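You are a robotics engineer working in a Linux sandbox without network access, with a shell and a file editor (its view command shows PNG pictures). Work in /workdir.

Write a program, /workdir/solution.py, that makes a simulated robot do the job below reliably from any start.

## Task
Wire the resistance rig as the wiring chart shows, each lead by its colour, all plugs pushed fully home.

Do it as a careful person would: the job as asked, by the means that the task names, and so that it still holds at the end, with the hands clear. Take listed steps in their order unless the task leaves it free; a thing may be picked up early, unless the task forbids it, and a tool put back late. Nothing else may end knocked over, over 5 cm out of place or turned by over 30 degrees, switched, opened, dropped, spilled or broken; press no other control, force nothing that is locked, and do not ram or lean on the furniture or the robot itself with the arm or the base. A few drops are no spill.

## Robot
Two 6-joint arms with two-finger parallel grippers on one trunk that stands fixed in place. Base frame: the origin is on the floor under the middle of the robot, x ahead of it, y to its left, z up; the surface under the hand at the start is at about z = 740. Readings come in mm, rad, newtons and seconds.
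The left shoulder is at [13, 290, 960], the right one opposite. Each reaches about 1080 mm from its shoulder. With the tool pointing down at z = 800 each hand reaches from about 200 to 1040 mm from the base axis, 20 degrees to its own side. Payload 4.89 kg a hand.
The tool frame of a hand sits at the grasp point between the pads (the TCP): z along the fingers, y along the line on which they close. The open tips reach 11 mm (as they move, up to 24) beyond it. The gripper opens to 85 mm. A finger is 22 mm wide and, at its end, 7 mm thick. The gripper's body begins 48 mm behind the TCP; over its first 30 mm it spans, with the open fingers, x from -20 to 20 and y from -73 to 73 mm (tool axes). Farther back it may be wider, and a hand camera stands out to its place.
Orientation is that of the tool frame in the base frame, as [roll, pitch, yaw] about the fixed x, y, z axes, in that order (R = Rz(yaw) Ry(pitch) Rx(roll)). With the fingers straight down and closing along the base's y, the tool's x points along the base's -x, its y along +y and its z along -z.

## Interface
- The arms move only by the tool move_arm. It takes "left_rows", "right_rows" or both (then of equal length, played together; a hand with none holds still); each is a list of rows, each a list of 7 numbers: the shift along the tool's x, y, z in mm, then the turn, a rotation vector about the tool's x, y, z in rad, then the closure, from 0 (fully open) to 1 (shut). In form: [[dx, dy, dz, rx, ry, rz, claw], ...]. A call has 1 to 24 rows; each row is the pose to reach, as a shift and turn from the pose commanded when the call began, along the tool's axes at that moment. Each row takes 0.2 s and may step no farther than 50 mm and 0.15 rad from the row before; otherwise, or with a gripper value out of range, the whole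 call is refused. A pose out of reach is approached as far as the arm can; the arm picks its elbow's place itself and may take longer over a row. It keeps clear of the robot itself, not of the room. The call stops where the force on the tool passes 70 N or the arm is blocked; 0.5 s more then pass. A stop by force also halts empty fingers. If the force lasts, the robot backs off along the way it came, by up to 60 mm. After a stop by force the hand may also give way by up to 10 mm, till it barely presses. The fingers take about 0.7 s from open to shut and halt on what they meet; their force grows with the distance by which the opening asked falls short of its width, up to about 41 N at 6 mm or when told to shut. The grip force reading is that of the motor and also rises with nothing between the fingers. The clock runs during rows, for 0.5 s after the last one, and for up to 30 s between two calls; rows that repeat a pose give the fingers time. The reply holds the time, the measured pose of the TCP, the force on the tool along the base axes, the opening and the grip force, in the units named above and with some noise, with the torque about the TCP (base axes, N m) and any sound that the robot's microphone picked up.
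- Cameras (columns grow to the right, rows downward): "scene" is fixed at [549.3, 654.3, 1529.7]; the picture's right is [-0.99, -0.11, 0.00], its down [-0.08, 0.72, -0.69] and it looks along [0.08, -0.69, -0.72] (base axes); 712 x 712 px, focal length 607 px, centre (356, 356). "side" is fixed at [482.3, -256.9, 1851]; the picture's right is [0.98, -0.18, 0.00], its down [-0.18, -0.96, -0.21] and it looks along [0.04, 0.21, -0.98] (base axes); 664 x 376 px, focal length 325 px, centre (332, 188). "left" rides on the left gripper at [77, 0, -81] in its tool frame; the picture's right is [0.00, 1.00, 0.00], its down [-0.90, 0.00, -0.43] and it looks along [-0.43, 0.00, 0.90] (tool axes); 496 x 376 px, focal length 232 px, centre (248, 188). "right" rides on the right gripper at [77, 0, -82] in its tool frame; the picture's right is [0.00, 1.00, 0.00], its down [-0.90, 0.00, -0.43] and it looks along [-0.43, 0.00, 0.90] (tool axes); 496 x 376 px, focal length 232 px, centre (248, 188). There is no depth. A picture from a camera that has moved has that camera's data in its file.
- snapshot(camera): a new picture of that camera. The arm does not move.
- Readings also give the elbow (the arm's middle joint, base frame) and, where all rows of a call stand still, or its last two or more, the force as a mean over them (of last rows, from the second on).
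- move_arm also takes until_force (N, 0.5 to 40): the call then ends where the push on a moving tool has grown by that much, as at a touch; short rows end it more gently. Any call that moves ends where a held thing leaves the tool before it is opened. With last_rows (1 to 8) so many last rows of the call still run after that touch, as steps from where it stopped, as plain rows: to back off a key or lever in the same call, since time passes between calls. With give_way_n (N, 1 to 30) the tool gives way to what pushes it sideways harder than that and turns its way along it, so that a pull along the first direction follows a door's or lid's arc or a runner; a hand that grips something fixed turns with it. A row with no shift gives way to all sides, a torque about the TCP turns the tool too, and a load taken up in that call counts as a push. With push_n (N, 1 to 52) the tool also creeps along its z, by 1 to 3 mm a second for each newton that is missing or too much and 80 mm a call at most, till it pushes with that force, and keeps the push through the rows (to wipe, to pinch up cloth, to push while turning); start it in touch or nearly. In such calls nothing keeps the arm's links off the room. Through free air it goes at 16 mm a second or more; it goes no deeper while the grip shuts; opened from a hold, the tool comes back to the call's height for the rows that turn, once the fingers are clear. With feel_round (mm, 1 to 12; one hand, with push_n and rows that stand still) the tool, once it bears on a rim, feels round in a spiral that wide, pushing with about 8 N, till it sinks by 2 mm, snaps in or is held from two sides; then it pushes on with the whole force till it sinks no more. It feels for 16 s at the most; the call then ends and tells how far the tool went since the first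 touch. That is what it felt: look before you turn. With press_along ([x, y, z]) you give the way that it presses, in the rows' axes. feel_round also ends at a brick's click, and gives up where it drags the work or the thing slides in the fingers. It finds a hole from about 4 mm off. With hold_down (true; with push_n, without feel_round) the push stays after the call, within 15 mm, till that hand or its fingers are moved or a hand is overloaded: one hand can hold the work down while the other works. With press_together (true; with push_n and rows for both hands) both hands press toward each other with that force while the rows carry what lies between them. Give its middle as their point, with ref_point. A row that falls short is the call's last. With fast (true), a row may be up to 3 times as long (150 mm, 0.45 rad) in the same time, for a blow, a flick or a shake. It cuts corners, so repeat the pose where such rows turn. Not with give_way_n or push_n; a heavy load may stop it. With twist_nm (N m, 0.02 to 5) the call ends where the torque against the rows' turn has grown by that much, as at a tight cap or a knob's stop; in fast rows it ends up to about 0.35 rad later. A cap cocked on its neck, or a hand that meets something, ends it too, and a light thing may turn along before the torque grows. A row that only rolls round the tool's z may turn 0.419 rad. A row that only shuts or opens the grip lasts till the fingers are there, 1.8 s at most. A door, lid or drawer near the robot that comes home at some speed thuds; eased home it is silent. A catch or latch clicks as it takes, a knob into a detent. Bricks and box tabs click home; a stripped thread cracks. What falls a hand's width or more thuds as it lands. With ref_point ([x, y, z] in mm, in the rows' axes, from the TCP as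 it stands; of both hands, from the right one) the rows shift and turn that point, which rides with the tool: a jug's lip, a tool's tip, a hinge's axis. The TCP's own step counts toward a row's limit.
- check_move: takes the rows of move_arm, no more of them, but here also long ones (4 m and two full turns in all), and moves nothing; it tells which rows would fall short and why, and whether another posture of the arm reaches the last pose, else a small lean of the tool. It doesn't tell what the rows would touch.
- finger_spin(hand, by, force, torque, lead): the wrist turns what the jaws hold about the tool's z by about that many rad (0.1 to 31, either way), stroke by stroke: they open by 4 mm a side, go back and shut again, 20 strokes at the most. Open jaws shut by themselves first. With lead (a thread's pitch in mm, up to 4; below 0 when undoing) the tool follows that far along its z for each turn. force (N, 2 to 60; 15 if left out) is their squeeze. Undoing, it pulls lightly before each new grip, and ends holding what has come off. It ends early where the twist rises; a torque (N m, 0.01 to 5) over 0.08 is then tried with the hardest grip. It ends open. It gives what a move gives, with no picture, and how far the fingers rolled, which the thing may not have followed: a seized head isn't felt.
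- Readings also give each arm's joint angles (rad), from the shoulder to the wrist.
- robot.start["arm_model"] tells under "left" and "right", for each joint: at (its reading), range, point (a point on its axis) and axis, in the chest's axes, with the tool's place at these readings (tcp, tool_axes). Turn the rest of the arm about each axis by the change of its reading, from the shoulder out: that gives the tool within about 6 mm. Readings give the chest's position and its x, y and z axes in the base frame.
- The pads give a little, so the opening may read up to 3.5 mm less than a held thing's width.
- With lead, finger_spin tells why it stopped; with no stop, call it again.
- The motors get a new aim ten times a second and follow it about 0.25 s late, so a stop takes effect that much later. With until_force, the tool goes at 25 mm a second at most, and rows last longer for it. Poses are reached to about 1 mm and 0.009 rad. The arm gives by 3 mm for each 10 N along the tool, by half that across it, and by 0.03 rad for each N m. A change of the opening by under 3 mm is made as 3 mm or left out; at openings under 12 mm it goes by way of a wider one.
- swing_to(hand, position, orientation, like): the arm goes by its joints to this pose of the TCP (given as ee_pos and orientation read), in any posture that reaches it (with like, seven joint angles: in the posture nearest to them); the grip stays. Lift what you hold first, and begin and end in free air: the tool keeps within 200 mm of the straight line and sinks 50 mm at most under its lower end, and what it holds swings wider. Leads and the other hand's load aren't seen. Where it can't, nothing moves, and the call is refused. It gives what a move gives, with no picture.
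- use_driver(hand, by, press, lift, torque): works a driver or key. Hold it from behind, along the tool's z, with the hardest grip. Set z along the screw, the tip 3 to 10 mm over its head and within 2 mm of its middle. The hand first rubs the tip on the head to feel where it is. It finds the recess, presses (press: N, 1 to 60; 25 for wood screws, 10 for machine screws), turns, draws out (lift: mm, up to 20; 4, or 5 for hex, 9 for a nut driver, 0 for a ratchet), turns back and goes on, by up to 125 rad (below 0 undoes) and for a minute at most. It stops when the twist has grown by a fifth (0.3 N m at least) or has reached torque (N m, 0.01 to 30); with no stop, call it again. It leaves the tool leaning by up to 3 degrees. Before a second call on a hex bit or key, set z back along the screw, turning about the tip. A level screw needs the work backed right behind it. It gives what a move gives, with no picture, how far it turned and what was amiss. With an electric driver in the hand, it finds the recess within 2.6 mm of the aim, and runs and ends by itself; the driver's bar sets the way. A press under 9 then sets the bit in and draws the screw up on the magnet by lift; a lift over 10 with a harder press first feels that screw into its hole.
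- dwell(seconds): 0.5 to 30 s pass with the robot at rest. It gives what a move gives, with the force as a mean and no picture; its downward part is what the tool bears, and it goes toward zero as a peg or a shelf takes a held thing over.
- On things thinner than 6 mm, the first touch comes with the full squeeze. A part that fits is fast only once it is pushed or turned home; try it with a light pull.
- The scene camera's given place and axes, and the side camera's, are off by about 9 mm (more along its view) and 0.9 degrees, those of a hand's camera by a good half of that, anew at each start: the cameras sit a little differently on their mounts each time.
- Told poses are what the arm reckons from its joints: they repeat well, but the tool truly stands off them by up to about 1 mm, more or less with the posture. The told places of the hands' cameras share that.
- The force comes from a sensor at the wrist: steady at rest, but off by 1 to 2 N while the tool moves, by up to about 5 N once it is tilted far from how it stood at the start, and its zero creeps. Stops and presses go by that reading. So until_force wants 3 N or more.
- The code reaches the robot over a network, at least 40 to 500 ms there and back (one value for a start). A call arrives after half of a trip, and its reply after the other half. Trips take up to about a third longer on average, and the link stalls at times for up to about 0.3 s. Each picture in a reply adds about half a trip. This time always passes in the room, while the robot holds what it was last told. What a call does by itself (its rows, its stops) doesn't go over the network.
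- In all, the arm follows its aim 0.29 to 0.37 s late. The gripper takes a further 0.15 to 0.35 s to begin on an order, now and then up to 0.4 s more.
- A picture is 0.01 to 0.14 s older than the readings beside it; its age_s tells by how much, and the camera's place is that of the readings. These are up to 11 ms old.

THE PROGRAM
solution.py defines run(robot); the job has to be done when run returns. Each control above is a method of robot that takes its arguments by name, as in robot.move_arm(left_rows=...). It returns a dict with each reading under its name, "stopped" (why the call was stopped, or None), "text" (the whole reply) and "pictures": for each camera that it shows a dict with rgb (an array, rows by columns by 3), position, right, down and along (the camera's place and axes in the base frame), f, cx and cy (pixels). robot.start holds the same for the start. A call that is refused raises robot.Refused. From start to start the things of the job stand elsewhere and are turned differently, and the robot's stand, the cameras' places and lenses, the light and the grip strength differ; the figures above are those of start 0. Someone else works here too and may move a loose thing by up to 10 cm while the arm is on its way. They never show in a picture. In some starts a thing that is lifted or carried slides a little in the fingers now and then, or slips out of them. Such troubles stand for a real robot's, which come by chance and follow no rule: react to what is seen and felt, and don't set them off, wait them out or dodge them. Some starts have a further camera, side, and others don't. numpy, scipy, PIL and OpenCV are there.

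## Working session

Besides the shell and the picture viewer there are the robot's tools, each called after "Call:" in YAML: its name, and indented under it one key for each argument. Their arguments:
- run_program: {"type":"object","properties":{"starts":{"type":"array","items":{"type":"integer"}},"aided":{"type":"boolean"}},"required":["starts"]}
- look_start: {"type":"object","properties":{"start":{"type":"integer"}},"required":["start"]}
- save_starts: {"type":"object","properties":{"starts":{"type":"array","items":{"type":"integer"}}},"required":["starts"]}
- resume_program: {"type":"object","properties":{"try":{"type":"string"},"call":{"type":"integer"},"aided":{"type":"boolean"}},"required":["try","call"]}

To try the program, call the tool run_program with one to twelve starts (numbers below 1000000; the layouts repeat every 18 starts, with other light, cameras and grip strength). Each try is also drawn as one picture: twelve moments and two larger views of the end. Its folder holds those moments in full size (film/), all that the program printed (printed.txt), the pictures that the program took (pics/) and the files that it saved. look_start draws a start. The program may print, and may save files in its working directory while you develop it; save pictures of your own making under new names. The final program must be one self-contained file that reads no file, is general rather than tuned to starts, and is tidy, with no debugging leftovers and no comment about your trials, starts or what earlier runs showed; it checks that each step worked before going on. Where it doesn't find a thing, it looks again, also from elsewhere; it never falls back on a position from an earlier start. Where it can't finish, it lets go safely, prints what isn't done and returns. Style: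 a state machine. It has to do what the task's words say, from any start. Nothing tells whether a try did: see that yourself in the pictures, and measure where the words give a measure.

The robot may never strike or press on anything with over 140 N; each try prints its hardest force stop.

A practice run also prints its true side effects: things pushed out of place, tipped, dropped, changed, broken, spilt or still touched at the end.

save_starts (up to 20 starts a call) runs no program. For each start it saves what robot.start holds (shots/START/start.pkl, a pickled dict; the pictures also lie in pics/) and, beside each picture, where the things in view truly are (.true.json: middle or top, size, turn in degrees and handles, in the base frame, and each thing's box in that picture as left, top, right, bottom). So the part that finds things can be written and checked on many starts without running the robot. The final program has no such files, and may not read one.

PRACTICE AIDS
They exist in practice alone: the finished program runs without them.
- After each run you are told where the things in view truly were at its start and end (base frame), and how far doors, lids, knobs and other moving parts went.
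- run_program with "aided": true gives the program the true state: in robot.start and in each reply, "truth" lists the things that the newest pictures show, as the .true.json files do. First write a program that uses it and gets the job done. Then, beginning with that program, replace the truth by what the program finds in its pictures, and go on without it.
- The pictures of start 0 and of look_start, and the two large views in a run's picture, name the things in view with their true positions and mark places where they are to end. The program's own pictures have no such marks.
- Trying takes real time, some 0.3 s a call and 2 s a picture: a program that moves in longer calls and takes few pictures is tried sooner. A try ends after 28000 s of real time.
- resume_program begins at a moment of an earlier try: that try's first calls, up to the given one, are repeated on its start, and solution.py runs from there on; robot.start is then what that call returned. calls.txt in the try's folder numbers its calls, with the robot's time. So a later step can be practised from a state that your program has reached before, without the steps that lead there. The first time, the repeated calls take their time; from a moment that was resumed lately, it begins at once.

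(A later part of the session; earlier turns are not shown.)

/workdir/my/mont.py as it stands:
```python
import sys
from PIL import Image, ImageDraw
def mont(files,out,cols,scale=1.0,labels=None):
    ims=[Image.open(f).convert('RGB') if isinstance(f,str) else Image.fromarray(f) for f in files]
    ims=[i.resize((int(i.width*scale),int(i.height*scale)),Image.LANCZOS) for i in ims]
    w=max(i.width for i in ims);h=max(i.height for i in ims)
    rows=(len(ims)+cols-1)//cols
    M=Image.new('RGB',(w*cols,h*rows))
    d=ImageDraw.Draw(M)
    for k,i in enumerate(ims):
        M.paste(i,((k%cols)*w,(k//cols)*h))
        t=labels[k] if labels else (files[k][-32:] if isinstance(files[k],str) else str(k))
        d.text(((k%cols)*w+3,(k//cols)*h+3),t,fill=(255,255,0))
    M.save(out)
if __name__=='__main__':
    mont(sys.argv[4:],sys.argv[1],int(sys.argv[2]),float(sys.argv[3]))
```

```bash
cd /workdir; P=runs/002_start0/pics; python3 my/mont.py my/a.png 3 1.3 $P/{002_right,004_right,006_right,009_right,012_right,014_right,017_left,019_left,029_left}.png;  python3 my/mont.py my/b.png 2 1 $P/{020,024}_scene.png; cat runs/002_start0/calls.txt | tr '\n' ';'
```

```text
1 1.4 s move_arm;2 1.4 s snapshot;3 2.8 s move_arm;4 2.9 s snapshot;5 3.9 s move_arm;6 4.0 s snapshot;7 5.8 s move_arm;8 5.8 s snapshot;9 6.0 s snapshot;10 7.8 s move_arm;11 7.8 s snapshot;12 9.6 s move_arm;13 9.7 s snapshot;14 11.7 s move_arm;15 11.8 s snapshot;16 13.4 s move_arm;17 13.5 s snapshot;18 13.6 s snapshot;19 15.4 s move_arm;20 15.5 s snapshot;21 17.5 s move_arm;22 17.6 s snapshot;23 19.0 s move_arm;24 21.2 s move_arm;25 21.3 s snapshot;26 23.5 s move_arm;27 23.5 s snapshot;
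```

View /workdir/my/a.png

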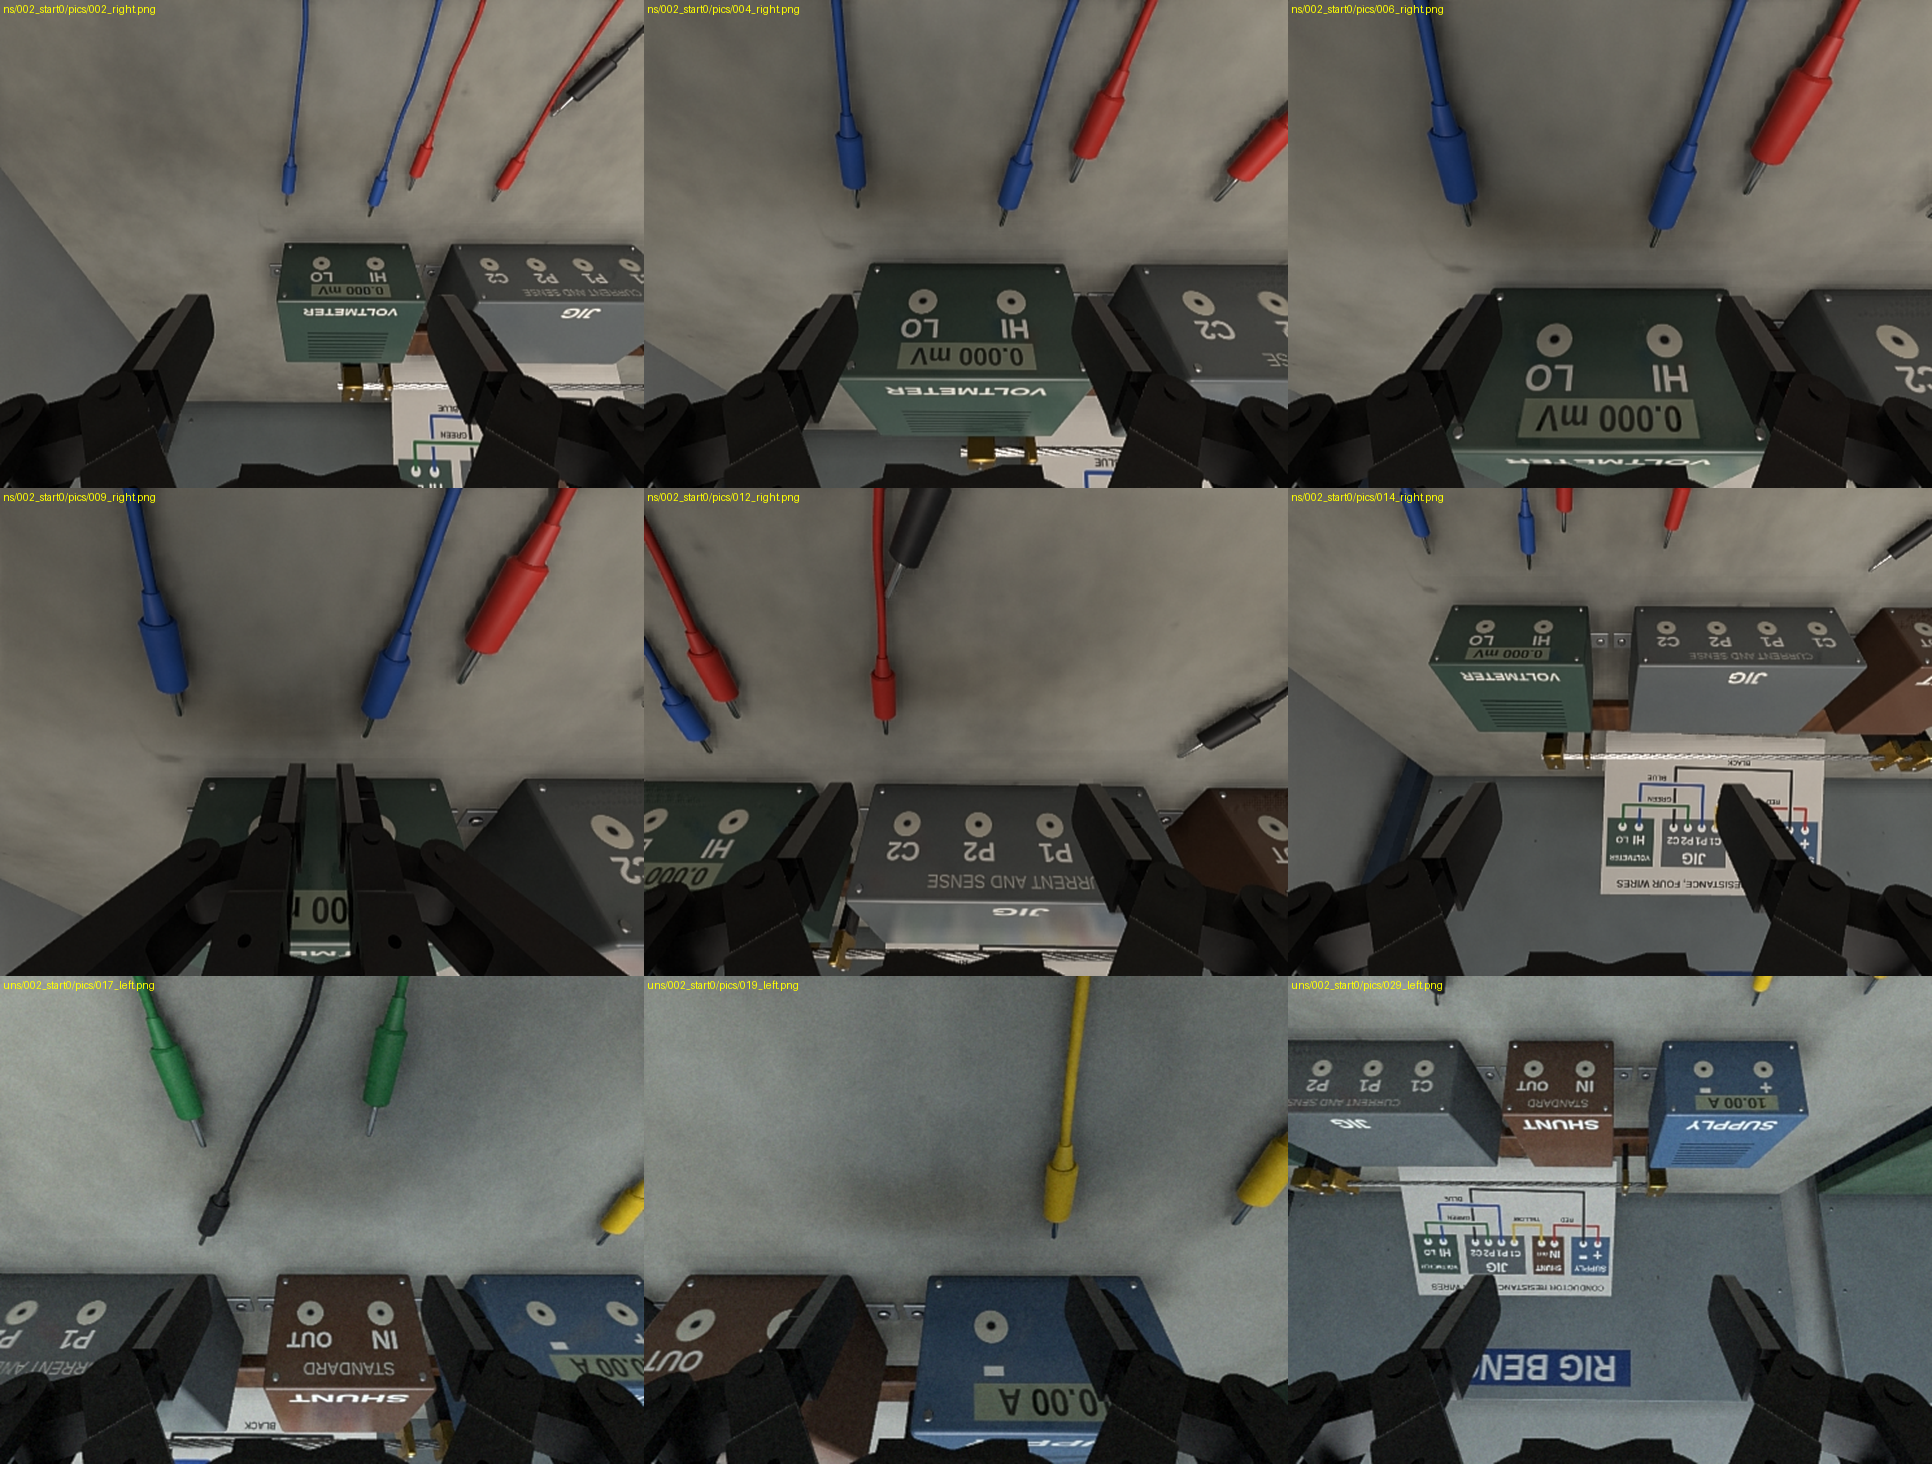

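View /workdir/my/b.png

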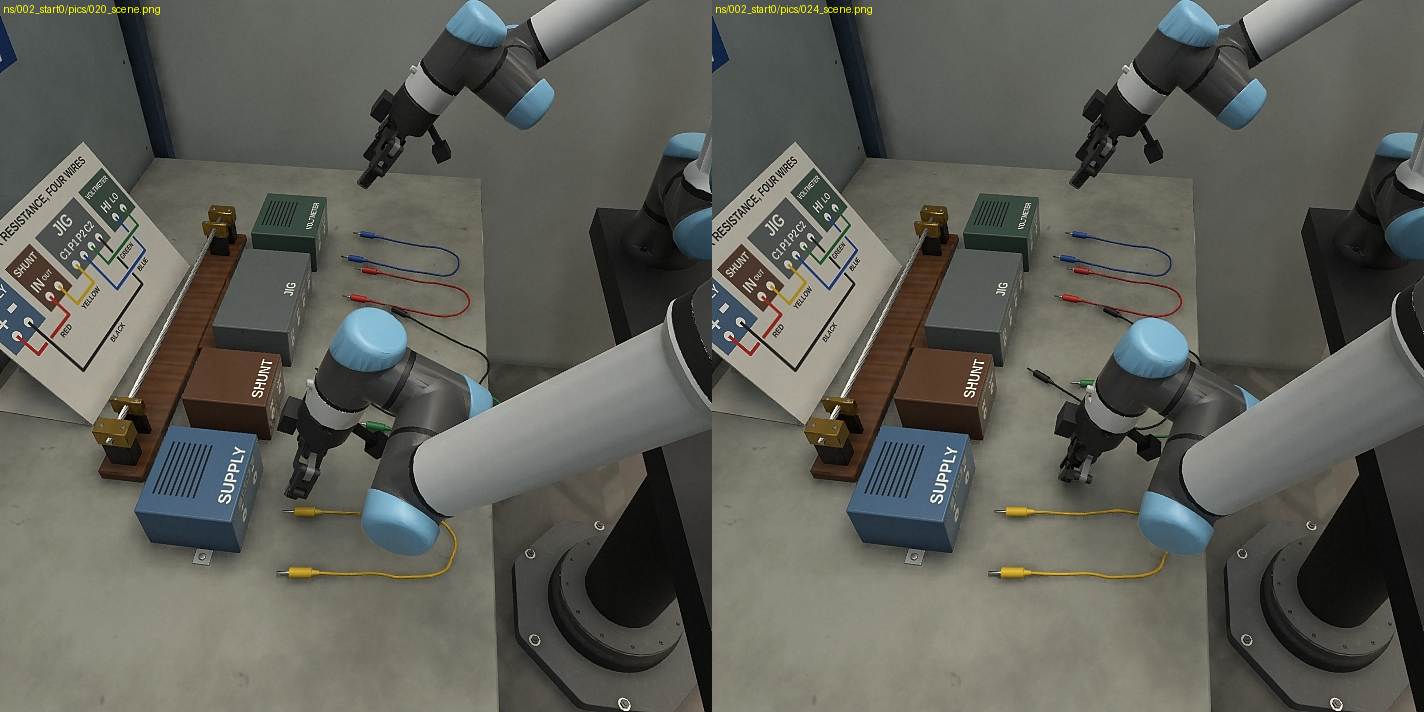

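```bash
cd /workdir; cat > my/util.py <<'E'
import json,numpy as np,cv2,sys,glob,os
from PIL import Image
sys.path.insert(0,'/workdir/my')
from mont import mont
def load(f):
    f=f.replace('.png','').replace('.json','')
    p=json.load(open(f+'.json'))
    for k in ('position','right','down','along'): p[k]=np.array(p[k])
    p['rgb']=np.array(Image.open(f+'.png').convert('RGB'))
    return p
def proj(p,P):
    d=np.asarray(P,float)-p['position'];z=d@p['along']
    return np.stack([p['cx']+p['f']*(d@p['right'])/z,p['cy']+p['f']*(d@p['down'])/z],-1)
def ray(p,uv):
    d=p['along']+(uv[0]-p['cx'])/p['f']*p['right']+(uv[1]-p['cy'])/p['f']*p['down']
    return d/np.linalg.norm(d)
def onz(p,uv,z):
    d=ray(p,uv);return p['position']+d*(z-p['position'][2])/d[2]
def tri(obs):
    A=np.zeros((3,3));b=np.zeros(3)
    for p,uv in obs:
        d=ray(p,uv);M=np.eye(3)-np.outer(d,d);A+=M;b+=M@p['position']
    X=np.linalg.solve(A,b)
    return X,[np.round(proj(p,X)-uv,1) for p,uv in obs]
def warp(p,O,U,V,ur,vr,s):
    u,v=np.meshgrid(np.arange(ur[0],ur[1],1/s),np.arange(vr[0],vr[1],1/s))
    P=np.array(O)+u[...,None]*np.array(U)+v[...,None]*np.array(V)
    q=(proj(p,P)-0.5).astype(np.float32)
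    return cv2.remap(p['rgb'],q[...,0],q[...,1],cv2.INTER_CUBIC)
E
cat > my/t.py <<'E'
from util import *
P='runs/002_start0/pics/'
a,b,c,d,e,f=[load(P+n) for n in ('002_right','004_right','006_right','009_right','012_right','014_right')]
def px(x,y,col,row): return np.array([(x-644*col)/1.3,(y-488*row)/1.3])
print('LO',tri([(a,px(321,263,0,0)),(b,px(923,301,1,0)),(c,px(1554,340,2,0)),(f,px(1485,626,2,1)),(e,px(655,821,1,1))]))
print('HI',tri([(a,px(376,263,0,0)),(b,px(1011,301,1,0)),(c,px(1664,340,2,0)),(f,px(1543,626,2,1)),(e,px(733,822,1,1))]))
print('C2',tri([(a,px(489,264,0,0)),(b,px(1198,303,1,0)),(c,px(1897,341,2,0)),(f,px(1666,627,2,1)),(e,px(907,823,1,1))]))
print('P2',tri([(a,px(536,265,0,0)),(f,px(1717,627,2,1)),(e,px(978,824,1,1))]))
print('P1',tri([(a,px(583,265,0,0)),(f,px(1767,627,2,1)),(e,px(1049,825,1,1))]))
print('foot',tri([(a,px(285,243,0,0)),(b,px(872,264,1,0)),(c,px(1493,289,2,0)),(f,px(1453,605,2,1))]))
print('top',tri([(a,px(277,301,0,0)),(b,px(841,377,1,0)),(c,px(1448,450,2,0)),(f,px(1429,663,2,1))]))
print('pin',tri([(a,px(370,215,0,0)),(b,px(1002,225,1,0)),(c,px(1654,246,2,0)),(f,px(1530,568,2,1))]))
g,h,i=[load(P+n) for n in ('017_left','019_left','029_left')]
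print('OUT',tri([(g,px(310,1313,0,2)),(h,px(695,1325,1,2)),(i,px(1533,1069,2,2))]))
print('IN',tri([(g,px(380,1313,0,2)),(i,px(1585,1069,2,2))]))
print('-',tri([(g,px(541,1313,0,2)),(h,px(991,1326,1,2)),(i,px(1703,1069,2,2))]))
print('+',tri([(g,px(625,1313,0,2)),(i,px(1763,1069,2,2))]))
X=tri([(a,px(376,263,0,0)),(b,px(1011,301,1,0)),(c,px(1664,340,2,0)),(f,px(1543,626,2,1))])[0]
w1=warp(c,X,[0,-1,0],[0,0,-1],(-30,30),(-30,30),10)
w2=warp(c,[640,-338,746.5],[0.99,-0.139,0],[-0.139,-0.99,0],(-55,40),(-30,30),10)
for w in (w1,w2):
    for k in range(0,w.shape[1],50): w[:12,k]=255
cv2.imwrite('my/a.png',np.hstack([w1,w2])[...,::-1])
E
cd /workdir; PYTHONPATH=my python3 my/t.py
```

```text
Traceback (most recent call last):
  File "/workdir/my/t.py", line 1, in <module>
    from util import *
  File "/workdir/my/util.py", line 1, in <module>
    import json,numpy as np,cv2,sys,glob,os
ModuleNotFoundError: No module named 'cv2'
```

View /workdir/my/a.png

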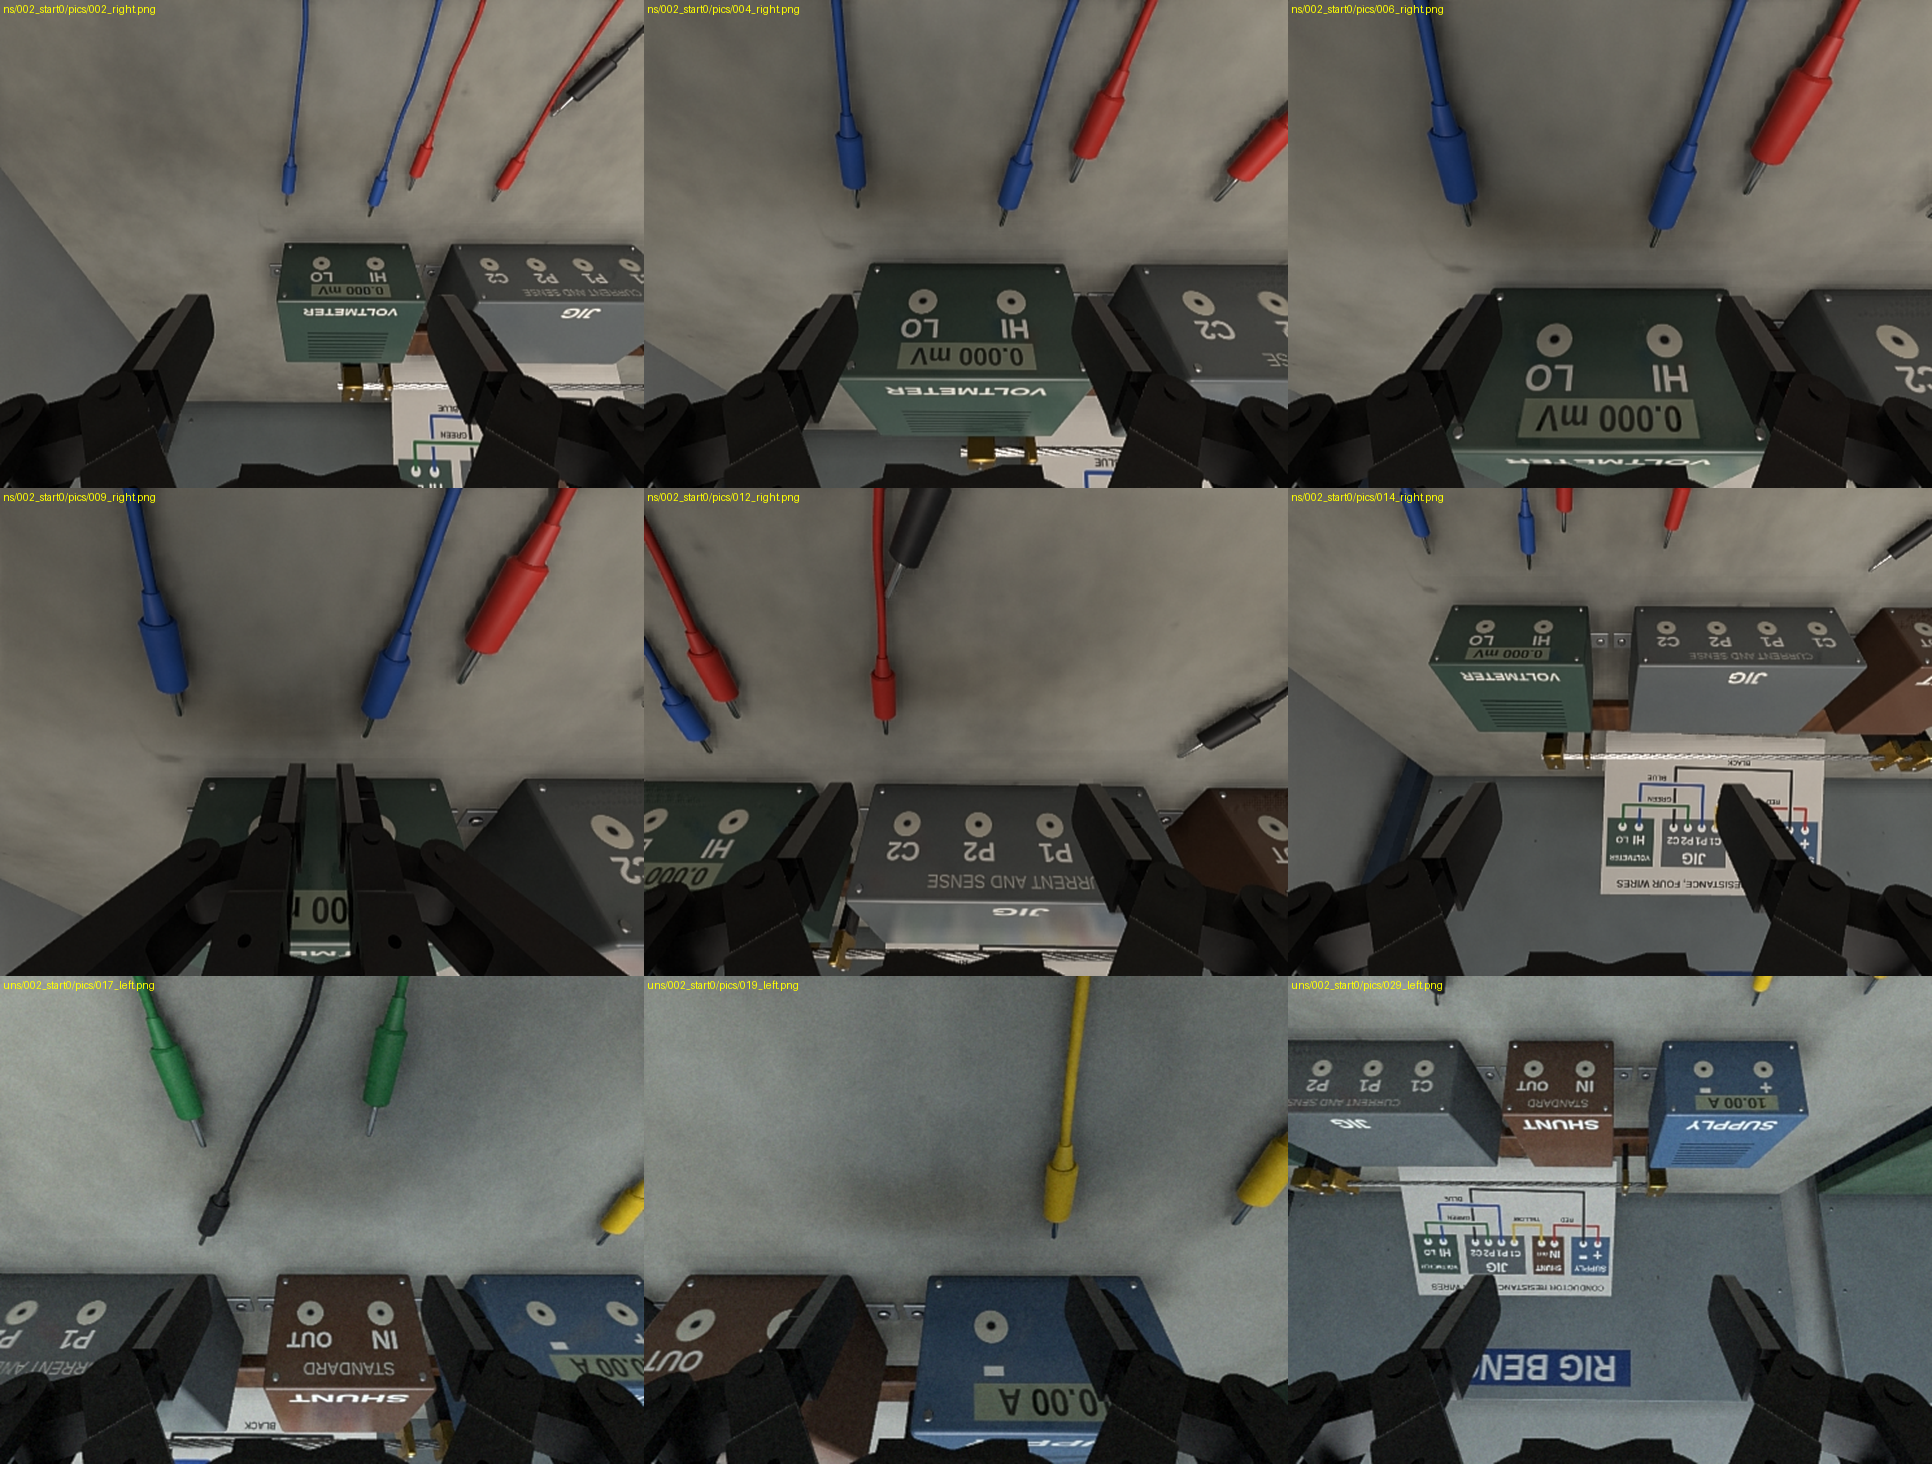

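```bash
cd /workdir; rm my/*.png; python3 my/t.py
```

```text
LO (array([ 744.85630231, -431.59072878,  771.61330095]), [array([-0.1,  0.2]), array([-0.1, -0.7]), array([ 0.6, -1.2]), array([0.3, 0.4]), array([-1. ,  0.6])])
HI (array([ 742.69462941, -371.08799172,  773.33811966]), [array([-0.5,  0.1]), array([ 0.4, -0.5]), array([ 0.6, -0.5]), array([-0. ,  0.1]), array([-0.2,  0.7])])
C2 (array([ 743.86241954, -244.13122166,  773.5595347 ]), [array([ 0.1, -0. ]), array([-0. , -1.3]), array([-0.4, -0.5]), array([-0.1,  0.2]), array([-0. ,  1.4])])
P2 (array([ 744.26209972, -191.57193266,  773.25951244]), [array([-0.1, -0.8]), array([-0.4,  0.3]), array([0.5, 0.8])])
P1 (array([ 743.82787712, -139.76928224,  773.81083467]), [array([-0.2, -0.7]), array([-0.1,  0.4]), array([0.3, 0.6])])
foot (array([ 744.7275319 , -474.35442379,  738.13722553]), [array([0.3, 0.1]), array([-0.5, -0.7]), array([0.7, 0. ]), array([-0.3,  0.3])])
top (array([ 745.24523188, -473.62909383,  823.07249089]), [array([ 1.2, -0.1]), array([-0.8, -0. ]), array([-3.4, -0.6]), array([0.9, 0.7])])
pin (array([ 698.62995109, -378.49688702,  744.87384454]), [array([-0.1,  0.6]), array([ 0.4, -1. ]), array([ 0.2, -0.2]), array([-0.3,  0.1])])
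OUT (array([749.66152167,  21.25550243, 772.44895949]), [array([-0.6,  0.9]), array([0.7, 1.1]), array([-0. , -1.4])])
IN (array([752.09792069,  74.39688374, 771.22573512]), [array([-0.7,  0.9]), array([ 0.5, -0.7])])
- (array([748.01495791, 193.82977854, 773.29621246]), [array([-1. ,  0.8]), array([0.1, 0.9]), array([ 0.7, -1.3])])
+ (array([743.84964336, 251.95025773, 776.34442687]), [array([-0.8,  1.7]), array([ 0.9, -1.4])])
```

View /workdir/my/a.png

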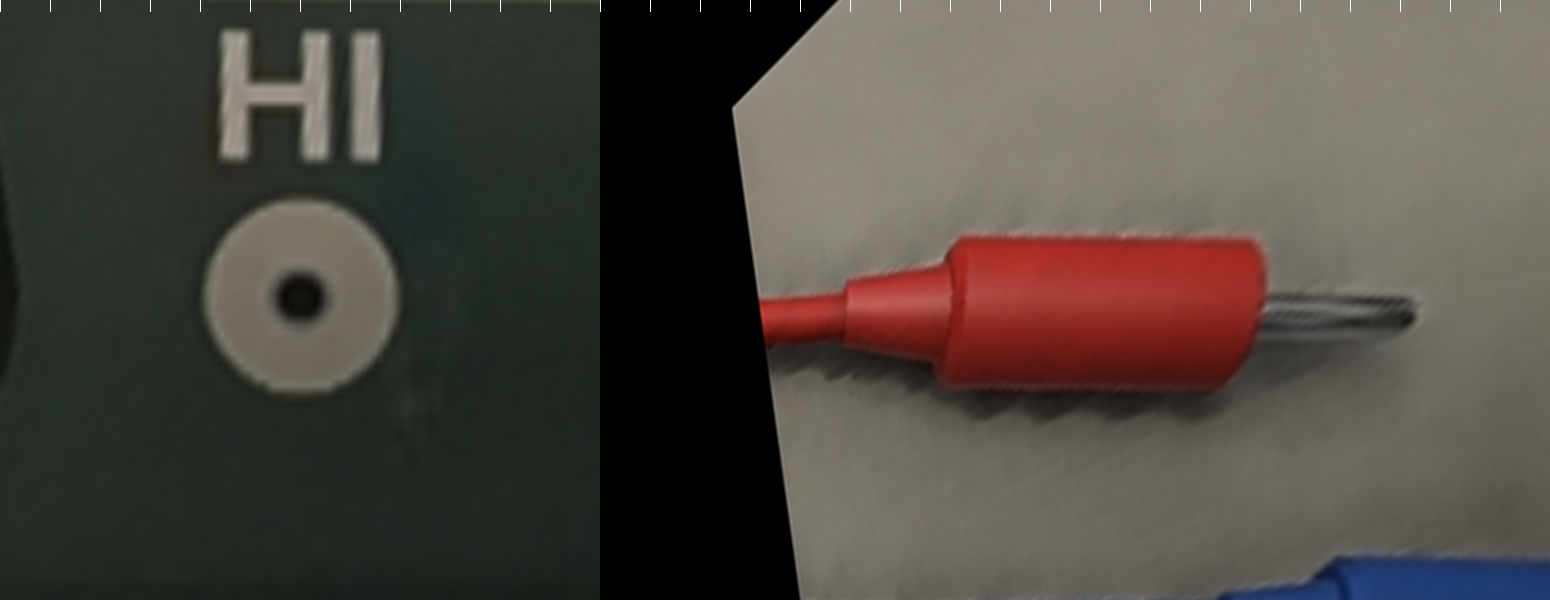

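```bash
cd /workdir; mkdir -p src; cat > src/a_geom.py <<'E'
import cv2
import numpy as np
from scipy import ndimage
from scipy.optimize import least_squares
from scipy.spatial.transform import Rotation

# Lengths are in mm and angles in rad, in the base frame unless said otherwise.
UP = np.array([0.0, 0.0, 1.0])
NOMINAL_BENCH_Z = 740.0
SOCKET_HEIGHT = 35.0
RING_RADIUS = 10.0


def unit(v):
    return np.asarray(v, float) / np.linalg.norm(v)


def heading(yaw):
    return np.array([np.cos(yaw), np.sin(yaw), 0.0])


def wrap(angle):
    return (angle + np.pi) % (2 * np.pi) - np.pi


def tool_axes(yaw=0.0, tilt=0.0, roll=0.0):
    """Fingers down, tipped forward by tilt and sideways by roll, then turned by yaw."""
    return Rotation.from_euler("xyz", [roll, -tilt, yaw]).as_matrix() @ np.diag([-1.0, 1.0, -1.0])


class View:
    """A picture with its camera; mount is the camera's correction (shift, turn) in its own axes."""

    def __init__(self, picture, side, mount=np.zeros(6)):
        self.side = side
        self.rgb = np.asarray(picture["rgb"], np.float32)
        self.f = picture["f"]
        self.centre = np.array([picture["cx"], picture["cy"]]) - 0.5
        self.told_position = np.array(picture["position"], float)
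        self.told_axes = np.column_stack([picture["right"], picture["down"], picture["along"]])
        self.remount(mount)

    def remount(self, mount):
        self.position = self.told_position + self.told_axes @ mount[:3]
        self.axes = self.told_axes @ Rotation.from_rotvec(mount[3:]).as_matrix()

    def project(self, points):
        local = (points - self.position) @ self.axes
        return self.centre + self.f * local[..., :2] / np.maximum(local[..., 2:], 1e-3)

    def rays(self, pixels):
        flat = (np.asarray(pixels, float) - self.centre) / self.f
        return np.concatenate([flat, np.ones_like(flat[..., :1])], -1) @ self.axes.T

    def on_plane(self, pixels, point, normal=UP):
        rays = self.rays(pixels)
        return self.position + rays * ((point - self.position) @ normal / (rays @ normal))[..., None]

    def sample(self, image, points, outside=np.nan):
        """The image's values where a 2-D array of points is seen."""
        pixels = np.clip(self.project(points), -9, 9999).astype(np.float32)
        return cv2.remap(image, pixels[..., 0], pixels[..., 1], cv2.INTER_LINEAR,
                         borderMode=cv2.BORDER_CONSTANT, borderValue=(outside,) * 3)


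def grid(origin, row_axis, rows, column_axis, columns):
    return origin + rows[:, None, None] * row_axis + columns[None, :, None] * column_axis


def peaks(score, threshold, size):
    top = (score > threshold) & (score == ndimage.maximum_filter(score, size))
    return sorted(zip(*np.nonzero(top)), key=lambda at: -score[at])
E
cat > src/b_sock.py <<'E'


# ---------------------------------------------------------------- sockets

def ring_candidates(view, z, yaw=0.0):
    """Places at height z where the view shows a pale upright ring on a darker face."""
    pale = view.rgb.min(2)
    xs, ys = np.arange(560.0, 1040.0, 1.5), np.arange(-700.0, 700.0, 1.5)
    centres = grid(z * UP, heading(0), xs, heading(np.pi / 2), ys)
    across = heading(yaw + np.pi / 2)

    def circle(radius):
        turns = np.arange(10) * np.pi / 5
        return np.stack([view.sample(pale, centres + radius * (np.cos(a) * across + np.sin(a) * UP))
                         for a in turns])

    ring, face, hole = circle(6.3), circle(13.5), view.sample(pale, centres)
    level = ring.mean(0) + 10
    contrast = (ring.min(0) - np.sort(face, 0)[-2]) / level
    score = np.nan_to_num(np.minimum(contrast, 2 * (ring.mean(0) - hole) / level + 0.1))
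    return [centres[at] for at in peaks(score, 0.12, 13)]


def locate_ring(view, guess, yaw, reach=6.0):
    """The pixel at the middle of the socket ring near guess, or None if it is not seen whole."""
    step, half = 0.25, 12.0
    across = heading(yaw + np.pi / 2)
    span = np.arange(-half - reach, half + reach + step / 2, step)
    patch = view.sample(view.rgb.min(2), grid(guess, UP, span, across, span))
    if np.isnan(patch).any():
        return None
    core = np.arange(-half, half + step / 2, step)
    radius = np.hypot(core[:, None], core[None, :])
    blur = 0.7 * np.linalg.norm(guess - view.position) / view.f / step
    model = cv2.GaussianBlur(((radius < RING_RADIUS) & (radius > 2.7)).astype(np.float32), (0, 0), blur)
    match = cv2.matchTemplate(patch, model, cv2.TM_CCOEFF_NORMED, mask=(radius < half).astype(np.float32))
    match = np.nan_to_num(match, posinf=0, neginf=0)
    i, j = np.unravel_index(match.argmax(), match.shape)
    if match[i, j] < 0.85 or not (0 < i < len(match) - 1 and 0 < j < len(match) - 1):
        return None
    shift = [k + 0.5 * (a - c) / (a - 2 * b + c)
             for k, (a, b, c) in ((i, match[i - 1:i + 2, j]), (j, match[i, j - 1:j + 2]))]
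    return view.project(guess + (shift[0] * step - reach) * UP + (shift[1] * step - reach) * across)
E
cat > my/t.py <<'E'
from util import *
import time
exec(open('src/a_geom.py').read()+open('src/b_sock.py').read())
P='runs/002_start0/pics/'
fs=[P+n for n in ('002_right','004_right','012_right','014_right','017_left','029_left')]+[f'shots/{s}/pics/000_{c}' for s in (1,4,5,8) for c in ('left','right')]
for f in fs:
    v=View(load(f),'x');t=time.time()
    c=ring_candidates(v,775)
    o=[]
    for p in c:
        px=locate_ring(v,p,0)
        o.append(f"({p[0]:.0f},{p[1]:.0f}){'' if px is None else '*'}")
    print(f[-20:],'%.1f'%(time.time()-t),' '.join(o))
E
python3 my/t.py
```

```text
tart0/pics/002_right 0.4 (742,-372)* (740,-430)* (742,-246)* (742,-194)* (744,-140)* (743,-91) (834,-352) (764,-436)
tart0/pics/004_right 0.3 (740,-432)* (740,-373)* (742,-247)* (778,-444) (827,-552) (839,-247) (828,-254)
tart0/pics/012_right 0.3 (736,-364)* (736,-192)* (737,-242)* (737,-142)* (785,-58) (772,-336)
tart0/pics/014_right 0.3 (743,-370)* (742,-427)* (743,-192)* (742,-244)* (743,-90)* (743,-140)* (820,-472) (820,-388) (761,-446)
start0/pics/017_left 0.3 (743,23)* (740,74)* (742,248) (746,196)* (746,-139)* (742,-184) (791,34) (791,-116) (947,125) (858,20) (856,275)
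start0/pics/029_left 0.3 (748,76)* (749,22)* (748,252)* (748,194)* (748,-190)* (748,-88)* (748,-138)* (857,74) (776,26) (808,210)
hots/1/pics/000_left 0.3 (848,76)* (845,306)* (845,246)* (846,130)* (852,-318)* (851,-139)* (852,-374)* (850,-187)*
ots/1/pics/000_right 0.3 (844,-324)* (842,-384)* (845,-144)* (846,-90)* (846,-37)* (848,246) (844,-196)* (850,310) (934,356) (929,-110)
hots/4/pics/000_left 0.3 (698,120)* (698,176)* (698,358) (698,296)* (698,-49)* (698,-103)* (696,8)* (696,-152)*
ots/4/pics/000_right 0.3 (688,-264)* (686,-85)* (686,130)* (684,179)* (688,-324)* (684,17)* (750,-338)
hots/5/pics/000_left 0.3 (798,80)* (798,132)* (798,252)* (796,-312) (796,-133)* (796,-184)*
ots/5/pics/000_right 0.3 (808,77)* (802,-330)* (808,130)* (802,-391)* (803,-198)* (806,-36)* (875,-412) (876,-332)
hots/8/pics/000_left 0.3 (905,176)* (908,413)* (906,350)* (905,228)* (899,-220)* (900,-92)* (932,54)
ots/8/pics/000_right 0.3 (912,-217)* (911,18)* (912,-34)* (910,236)* (912,-280)* (910,359)* (911,-85)* (910,419) (1000,0) (910,71)*
```

```bash
cd /workdir; cat > my/t.py <<'E'
from util import *
P='runs/002_start0/pics/'
f,i=[load(P+n) for n in ('014_right','029_left')]
def px(x,y,col,row): return np.array([(x-644*col)/1.3,(y-488*row)/1.3])
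print('top right',tri([(f,px(1601,894,2,1)),(i,px(1418,1296,2,2))]))
print('top left',tri([(f,px(1821,895,2,1)),(i,px(1611,1296,2,2))]))
print('LO',tri([(f,px(1623,826,2,1)),(i,px(1428,1240,2,2))]))
print('+',tri([(f,px(1805,830,2,1)),(i,px(1598,1244,2,2))]))
print('black corner',tri([(f,px(1675,768,2,1)),(i,px(1471,1188,2,2))]))
E
python3 my/t.py
cat > src/h_hand.py <<'E'


# ---------------------------------------------------------------- moving

class Hand:
    """One arm: its commanded pose, its latest readings and its camera."""

    def __init__(self, robot, side):
        self.robot, self.side = robot, side
        self.sign = 1.0 if side == "left" else -1.0
        self.mount = np.zeros(6)
        self.claw = 0.0
        self.read(robot.start)
        self.aim, self.aim_axes = self.position, self.axes

    def read(self, reply):
        self.position = np.array(reply[self.side + "_ee_pos"], float)
        self.axes = Rotation.from_euler("xyz", reply[self.side + "_orientation"]).as_matrix()
        self.force = np.array(reply[self.side + "_contact_force"], float)
        self.width = reply[self.side + "_grip_width"]

    def poses_to(self, waypoints, step):
        """Poses along straight lines through the waypoints, one for each row."""
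        poses, point, axes = [], self.aim, self.aim_axes
        for goal, goal_axes in waypoints:
            turn = Rotation.from_matrix(axes.T @ goal_axes).as_rotvec()
            count = int(np.ceil(max(np.linalg.norm(goal - point) / step, np.linalg.norm(turn) / 0.12, 1)))
            poses += [(point + (goal - point) * k / count, axes @ Rotation.from_rotvec(turn * k / count).as_matrix())
                      for k in range(1, count + 1)]
            point, axes = goal, goal_axes
        return poses

    def rows(self, poses):
        return [[*map(float, self.aim_axes.T @ (point - self.aim)),
                 *map(float, Rotation.from_matrix(self.aim_axes.T @ axes).as_rotvec()), self.claw]
                for point, axes in poses]

    def follow(self, waypoints, step=45.0, hold=0, **options):
        """Go through the waypoints; returns why the arm stopped, or None."""
        poses = self.poses_to(waypoints, step)
        poses += poses[-1:] * hold
        for first in range(0, len(poses), 24):
            part = poses[first:first + 24]
            self.reply = self.robot.move_arm(**{self.side + "_rows": self.rows(part)}, **options)
            self.read(self.reply)
            self.aim, self.aim_axes = part[-1]
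            log(self)
            if self.reply["stopped"]:
                self.aim, self.aim_axes = self.position, self.axes
                return self.reply["stopped"]
        return None

    def go(self, point, axes=None, **options):
        return self.follow([(np.array(point, float), self.aim_axes if axes is None else axes)], **options)

    def look(self):
        reply = self.robot.snapshot(camera=self.side)
        self.read(reply)
        return View(reply["pictures"][self.side], self.side, self.mount)

def log(h):
    print(h.side,'aim',np.round(h.aim,1),'err',np.round(h.position-h.aim,1),np.round(Rotation.from_matrix(h.axes@h.aim_axes.T).as_rotvec(),3),'F',h.force,'w',h.width,(h.reply['stopped'] or '')[:150],'t',h.reply['clock'])
E
cat src/a_geom.py src/b_sock.py src/h_hand.py > solution.py; cat >> solution.py <<'E'

def run(robot):
    H=[Hand(robot,'left'),Hand(robot,'right')]
    pts=[]
    for h in H:
        h.go([580,h.sign*200,960],tool_axes(0,0.65),hold=1)
        v=h.look()
        pts+=[p for p in ring_candidates(v,775) if locate_ring(v,p,0) is not None]
    pts=np.array(pts);print(np.round(pts))
    x=np.median(pts[:,0]);y=(pts[:,1].max()+pts[:,1].min())/2
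    for h in H:
        h.go([x-150,y+h.sign*520,1000],tool_axes(0,0))
    for h in H:
        o=np.array([x,y+h.sign*130,740])
        for d,a in [((-70,h.sign*110,110),(-h.sign*0.7,0.35,0)),((-50,0,90),(0,0.35,0.35)),((-50,0,75),(0,0.2,0)),((-50,0,90),(0,0.35,-0.35)),((-70,-h.sign*110,110),(h.sign*0.7,0.35,0)),((-60,0,150),(0,0.95,0)),((130,-h.sign*130,250),(0,0.95,0)),((-130,0,220),(0,0,0)),((-130,h.sign*200,220),(0,0,0))]:
            h.go(o+d,tool_axes(*a),hold=1);h.look()
        h.go([x-150,y+h.sign*520,1000],tool_axes(0,0))
        for k in range(3):
            h.read(robot.dwell(seconds=0.5));log(h)
E
```

```text
top right (array([1161.88920758, -318.18185142, 1004.75805813]), [array([0.1, 1.3]), array([ 0., -1.])])
top left (array([1182.96752378,  101.74907997, 1004.48017925]), [array([0.2, 0.6]), array([-0. , -0.5])])
LO (array([1103.16308435, -277.50685386,  892.95274399]), [array([0. , 0.3]), array([-0. , -0.3])])
+ (array([1124.3510553 ,   73.45724531,  896.05238954]), [array([0.1, 0.4]), array([-0. , -0.4])])
black corner (array([1057.53704978, -178.43334319,  795.31244149]), [array([0. , 0.2]), array([-0. , -0.2])])
```

Call:
run_program:
  starts: [8,3]

```text
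start 8: the program crashed; ended at 3 s after 2 calls; force stops 0; side effects: none; picture: runs/003_start8/film.png
truly, at the start (base frame, mm): red patch lead middle [642.0, -162.0, 743.0]; red banana plug middle [757.0, -103.0, 746.0], turned -84.0 degrees; red banana plug middle [786.0, -184.0, 746.0], turned -85.0 degrees; yellow patch lead middle [696.0, 286.0, 743.0]; yellow banana plug middle [826.0, 334.0, 746.0], turned -89.0 degrees; yellow banana plug middle [828.0, 244.0, 746.0], turned -89.0 degrees; black patch lead middle [652.0, 0.0, 742.0]; black banana plug middle [763.0, 148.0, 746.0], turned -70.0 degrees; black banana plug middle [825.0, -50.0, 746.0], turned -76.0 degrees; blue patch lead middle [698.0, -338.0, 743.0]; blue banana plug middle [831.0, -299.0, 746.0], turned -92.0 degrees; blue banana plug middle [827.0, -389.0, 746.0], turned -92.0 degrees; green patch lead middle [710.0, 228.0, 743.0]; green banana plug middle [836.0, 285.0, 746.0], turned -84.0 degrees; green banana plug middle [845.0, 195.0, 746.0], turned -84.0 degrees
truly, at the end (base frame, mm): red patch lead middle [642.0, -162.0, 743.0]; red banana plug middle [757.0, -103.0, 746.0], turned -84.0 degrees; red banana plug middle [786.0, -184.0, 746.0], turned -85.0 degrees; yellow patch lead middle [696.0, 286.0, 743.0]; yellow banana plug middle [826.0, 334.0, 746.0], turned -89.0 degrees; yellow banana plug middle [828.0, 244.0, 746.0], turned -89.0 degrees; black patch lead middle [652.0, 0.0, 742.0]; black banana plug middle [763.0, 148.0, 746.0], turned -70.0 degrees; black banana plug middle [825.0, -50.0, 746.0], turned -76.0 degrees; blue patch lead middle [698.0, -338.0, 743.0]; blue banana plug middle [831.0, -299.0, 746.0], turned -92.0 degrees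; blue banana plug middle [827.0, -389.0, 746.0], turned -92.0 degrees; green patch lead middle [710.0, 228.0, 743.0]; green banana plug middle [836.0, 285.0, 746.0], turned -84.0 degrees; green banana plug middle [845.0, 195.0, 746.0], turned -84.0 degrees
left aim [580. 200. 960.] err [0.3 0.1 0.3] [-0.001  0.001  0.003] F [-0.5 -0.2  1.8] w 85.2  t 2.3
Traceback (most recent call last):
  File "solution.py", line 184, in run
    v=h.look()
  File "solution.py", line 173, in look
    self.read(reply)
    ~~~~~~~~~^^^^^^^
  File "solution.py", line 132, in read
    self.position = np.array(reply[self.side + "_ee_pos"], float)
                             ~~~~~^^^^^^^^^^^^^^^^^^^^^^^
KeyError: 'left_ee_pos'

start 3: the program crashed; ended at 2 s after 2 calls; force stops 0; side effects: none; picture: runs/003_start3/film.png
truly, at the start (base frame, mm): red patch lead middle [486.0, -194.0, 743.0]; red banana plug middle [616.0, -146.0, 746.0], turned -89.0 degrees; red banana plug middle [618.0, -236.0, 746.0], turned -89.0 degrees; yellow patch lead middle [444.0, 272.0, 743.0]; yellow banana plug middle [582.0, 287.0, 746.0], turned -103.0 degrees; yellow banana plug middle [562.0, 199.0, 746.0], turned -103.0 degrees; black patch lead middle [458.0, -219.0, 742.0]; black banana plug middle [606.0, -110.0, 746.0], turned -89.0 degrees; black banana plug middle [611.0, -320.0, 746.0], turned -89.0 degrees; blue patch lead middle [486.0, -497.0, 743.0]; blue banana plug middle [614.0, -442.0, 746.0], turned -85.0 degrees; blue banana plug middle [621.0, -532.0, 746.0], turned -85.0 degrees; green patch lead middle [461.0, 137.0, 743.0]; green banana plug middle [600.0, 136.0, 746.0], turned -109.0 degrees; green banana plug middle [570.0, 51.0, 746.0],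 turned -109.0 degrees
truly, at the end (base frame, mm): red patch lead middle [486.0, -194.0, 743.0]; red banana plug middle [616.0, -146.0, 746.0], turned -89.0 degrees; red banana plug middle [618.0, -236.0, 746.0], turned -89.0 degrees; yellow patch lead middle [444.0, 272.0, 743.0]; yellow banana plug middle [582.0, 287.0, 746.0], turned -103.0 degrees; yellow banana plug middle [562.0, 199.0, 746.0], turned -103.0 degrees; black patch lead middle [458.0, -219.0, 742.0]; black banana plug middle [606.0, -110.0, 746.0], turned -89.0 degrees; black banana plug middle [611.0, -320.0, 746.0], turned -89.0 degrees; blue patch lead middle [486.0, -497.0, 743.0]; blue banana plug middle [614.0, -442.0, 746.0], turned -85.0 degrees; blue banana plug middle [621.0, -532.0, 746.0], turned -85.0 degrees; green patch lead middle [461.0, 137.0, 743.0]; green banana plug middle [600.0, 136.0, 746.0], turned -109.0 degrees; green banana plug middle [570.0, 51.0, 746.0], turned -109.0 degrees
left aim [580. 200. 960.] err [0.  0.1 0. ] [-0.003  0.001 -0.003] F [-0.1 -0.9 -0.2] w 85.3  t 2.2
Traceback (most recent call last):
  File "solution.py", line 184, in run
    v=h.look()
  File "solution.py", line 173, in look
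    self.read(reply)
    ~~~~~~~~~^^^^^^^
  File "solution.py", line 132, in read
    self.position = np.array(reply[self.side + "_ee_pos"], float)
                             ~~~~~^^^^^^^^^^^^^^^^^^^^^^^
KeyError: 'left_ee_pos'
```

```bash
cd /workdir; python3 - <<'E'
for f in ('solution.py','src/h_hand.py'):
    s=open(f).read()
    s=s.replace('''camera=self.side)
        self.read(reply)
''','''camera=self.side)
''')
    open(f,'w').write(s)
E
```

```text
(no output)
```

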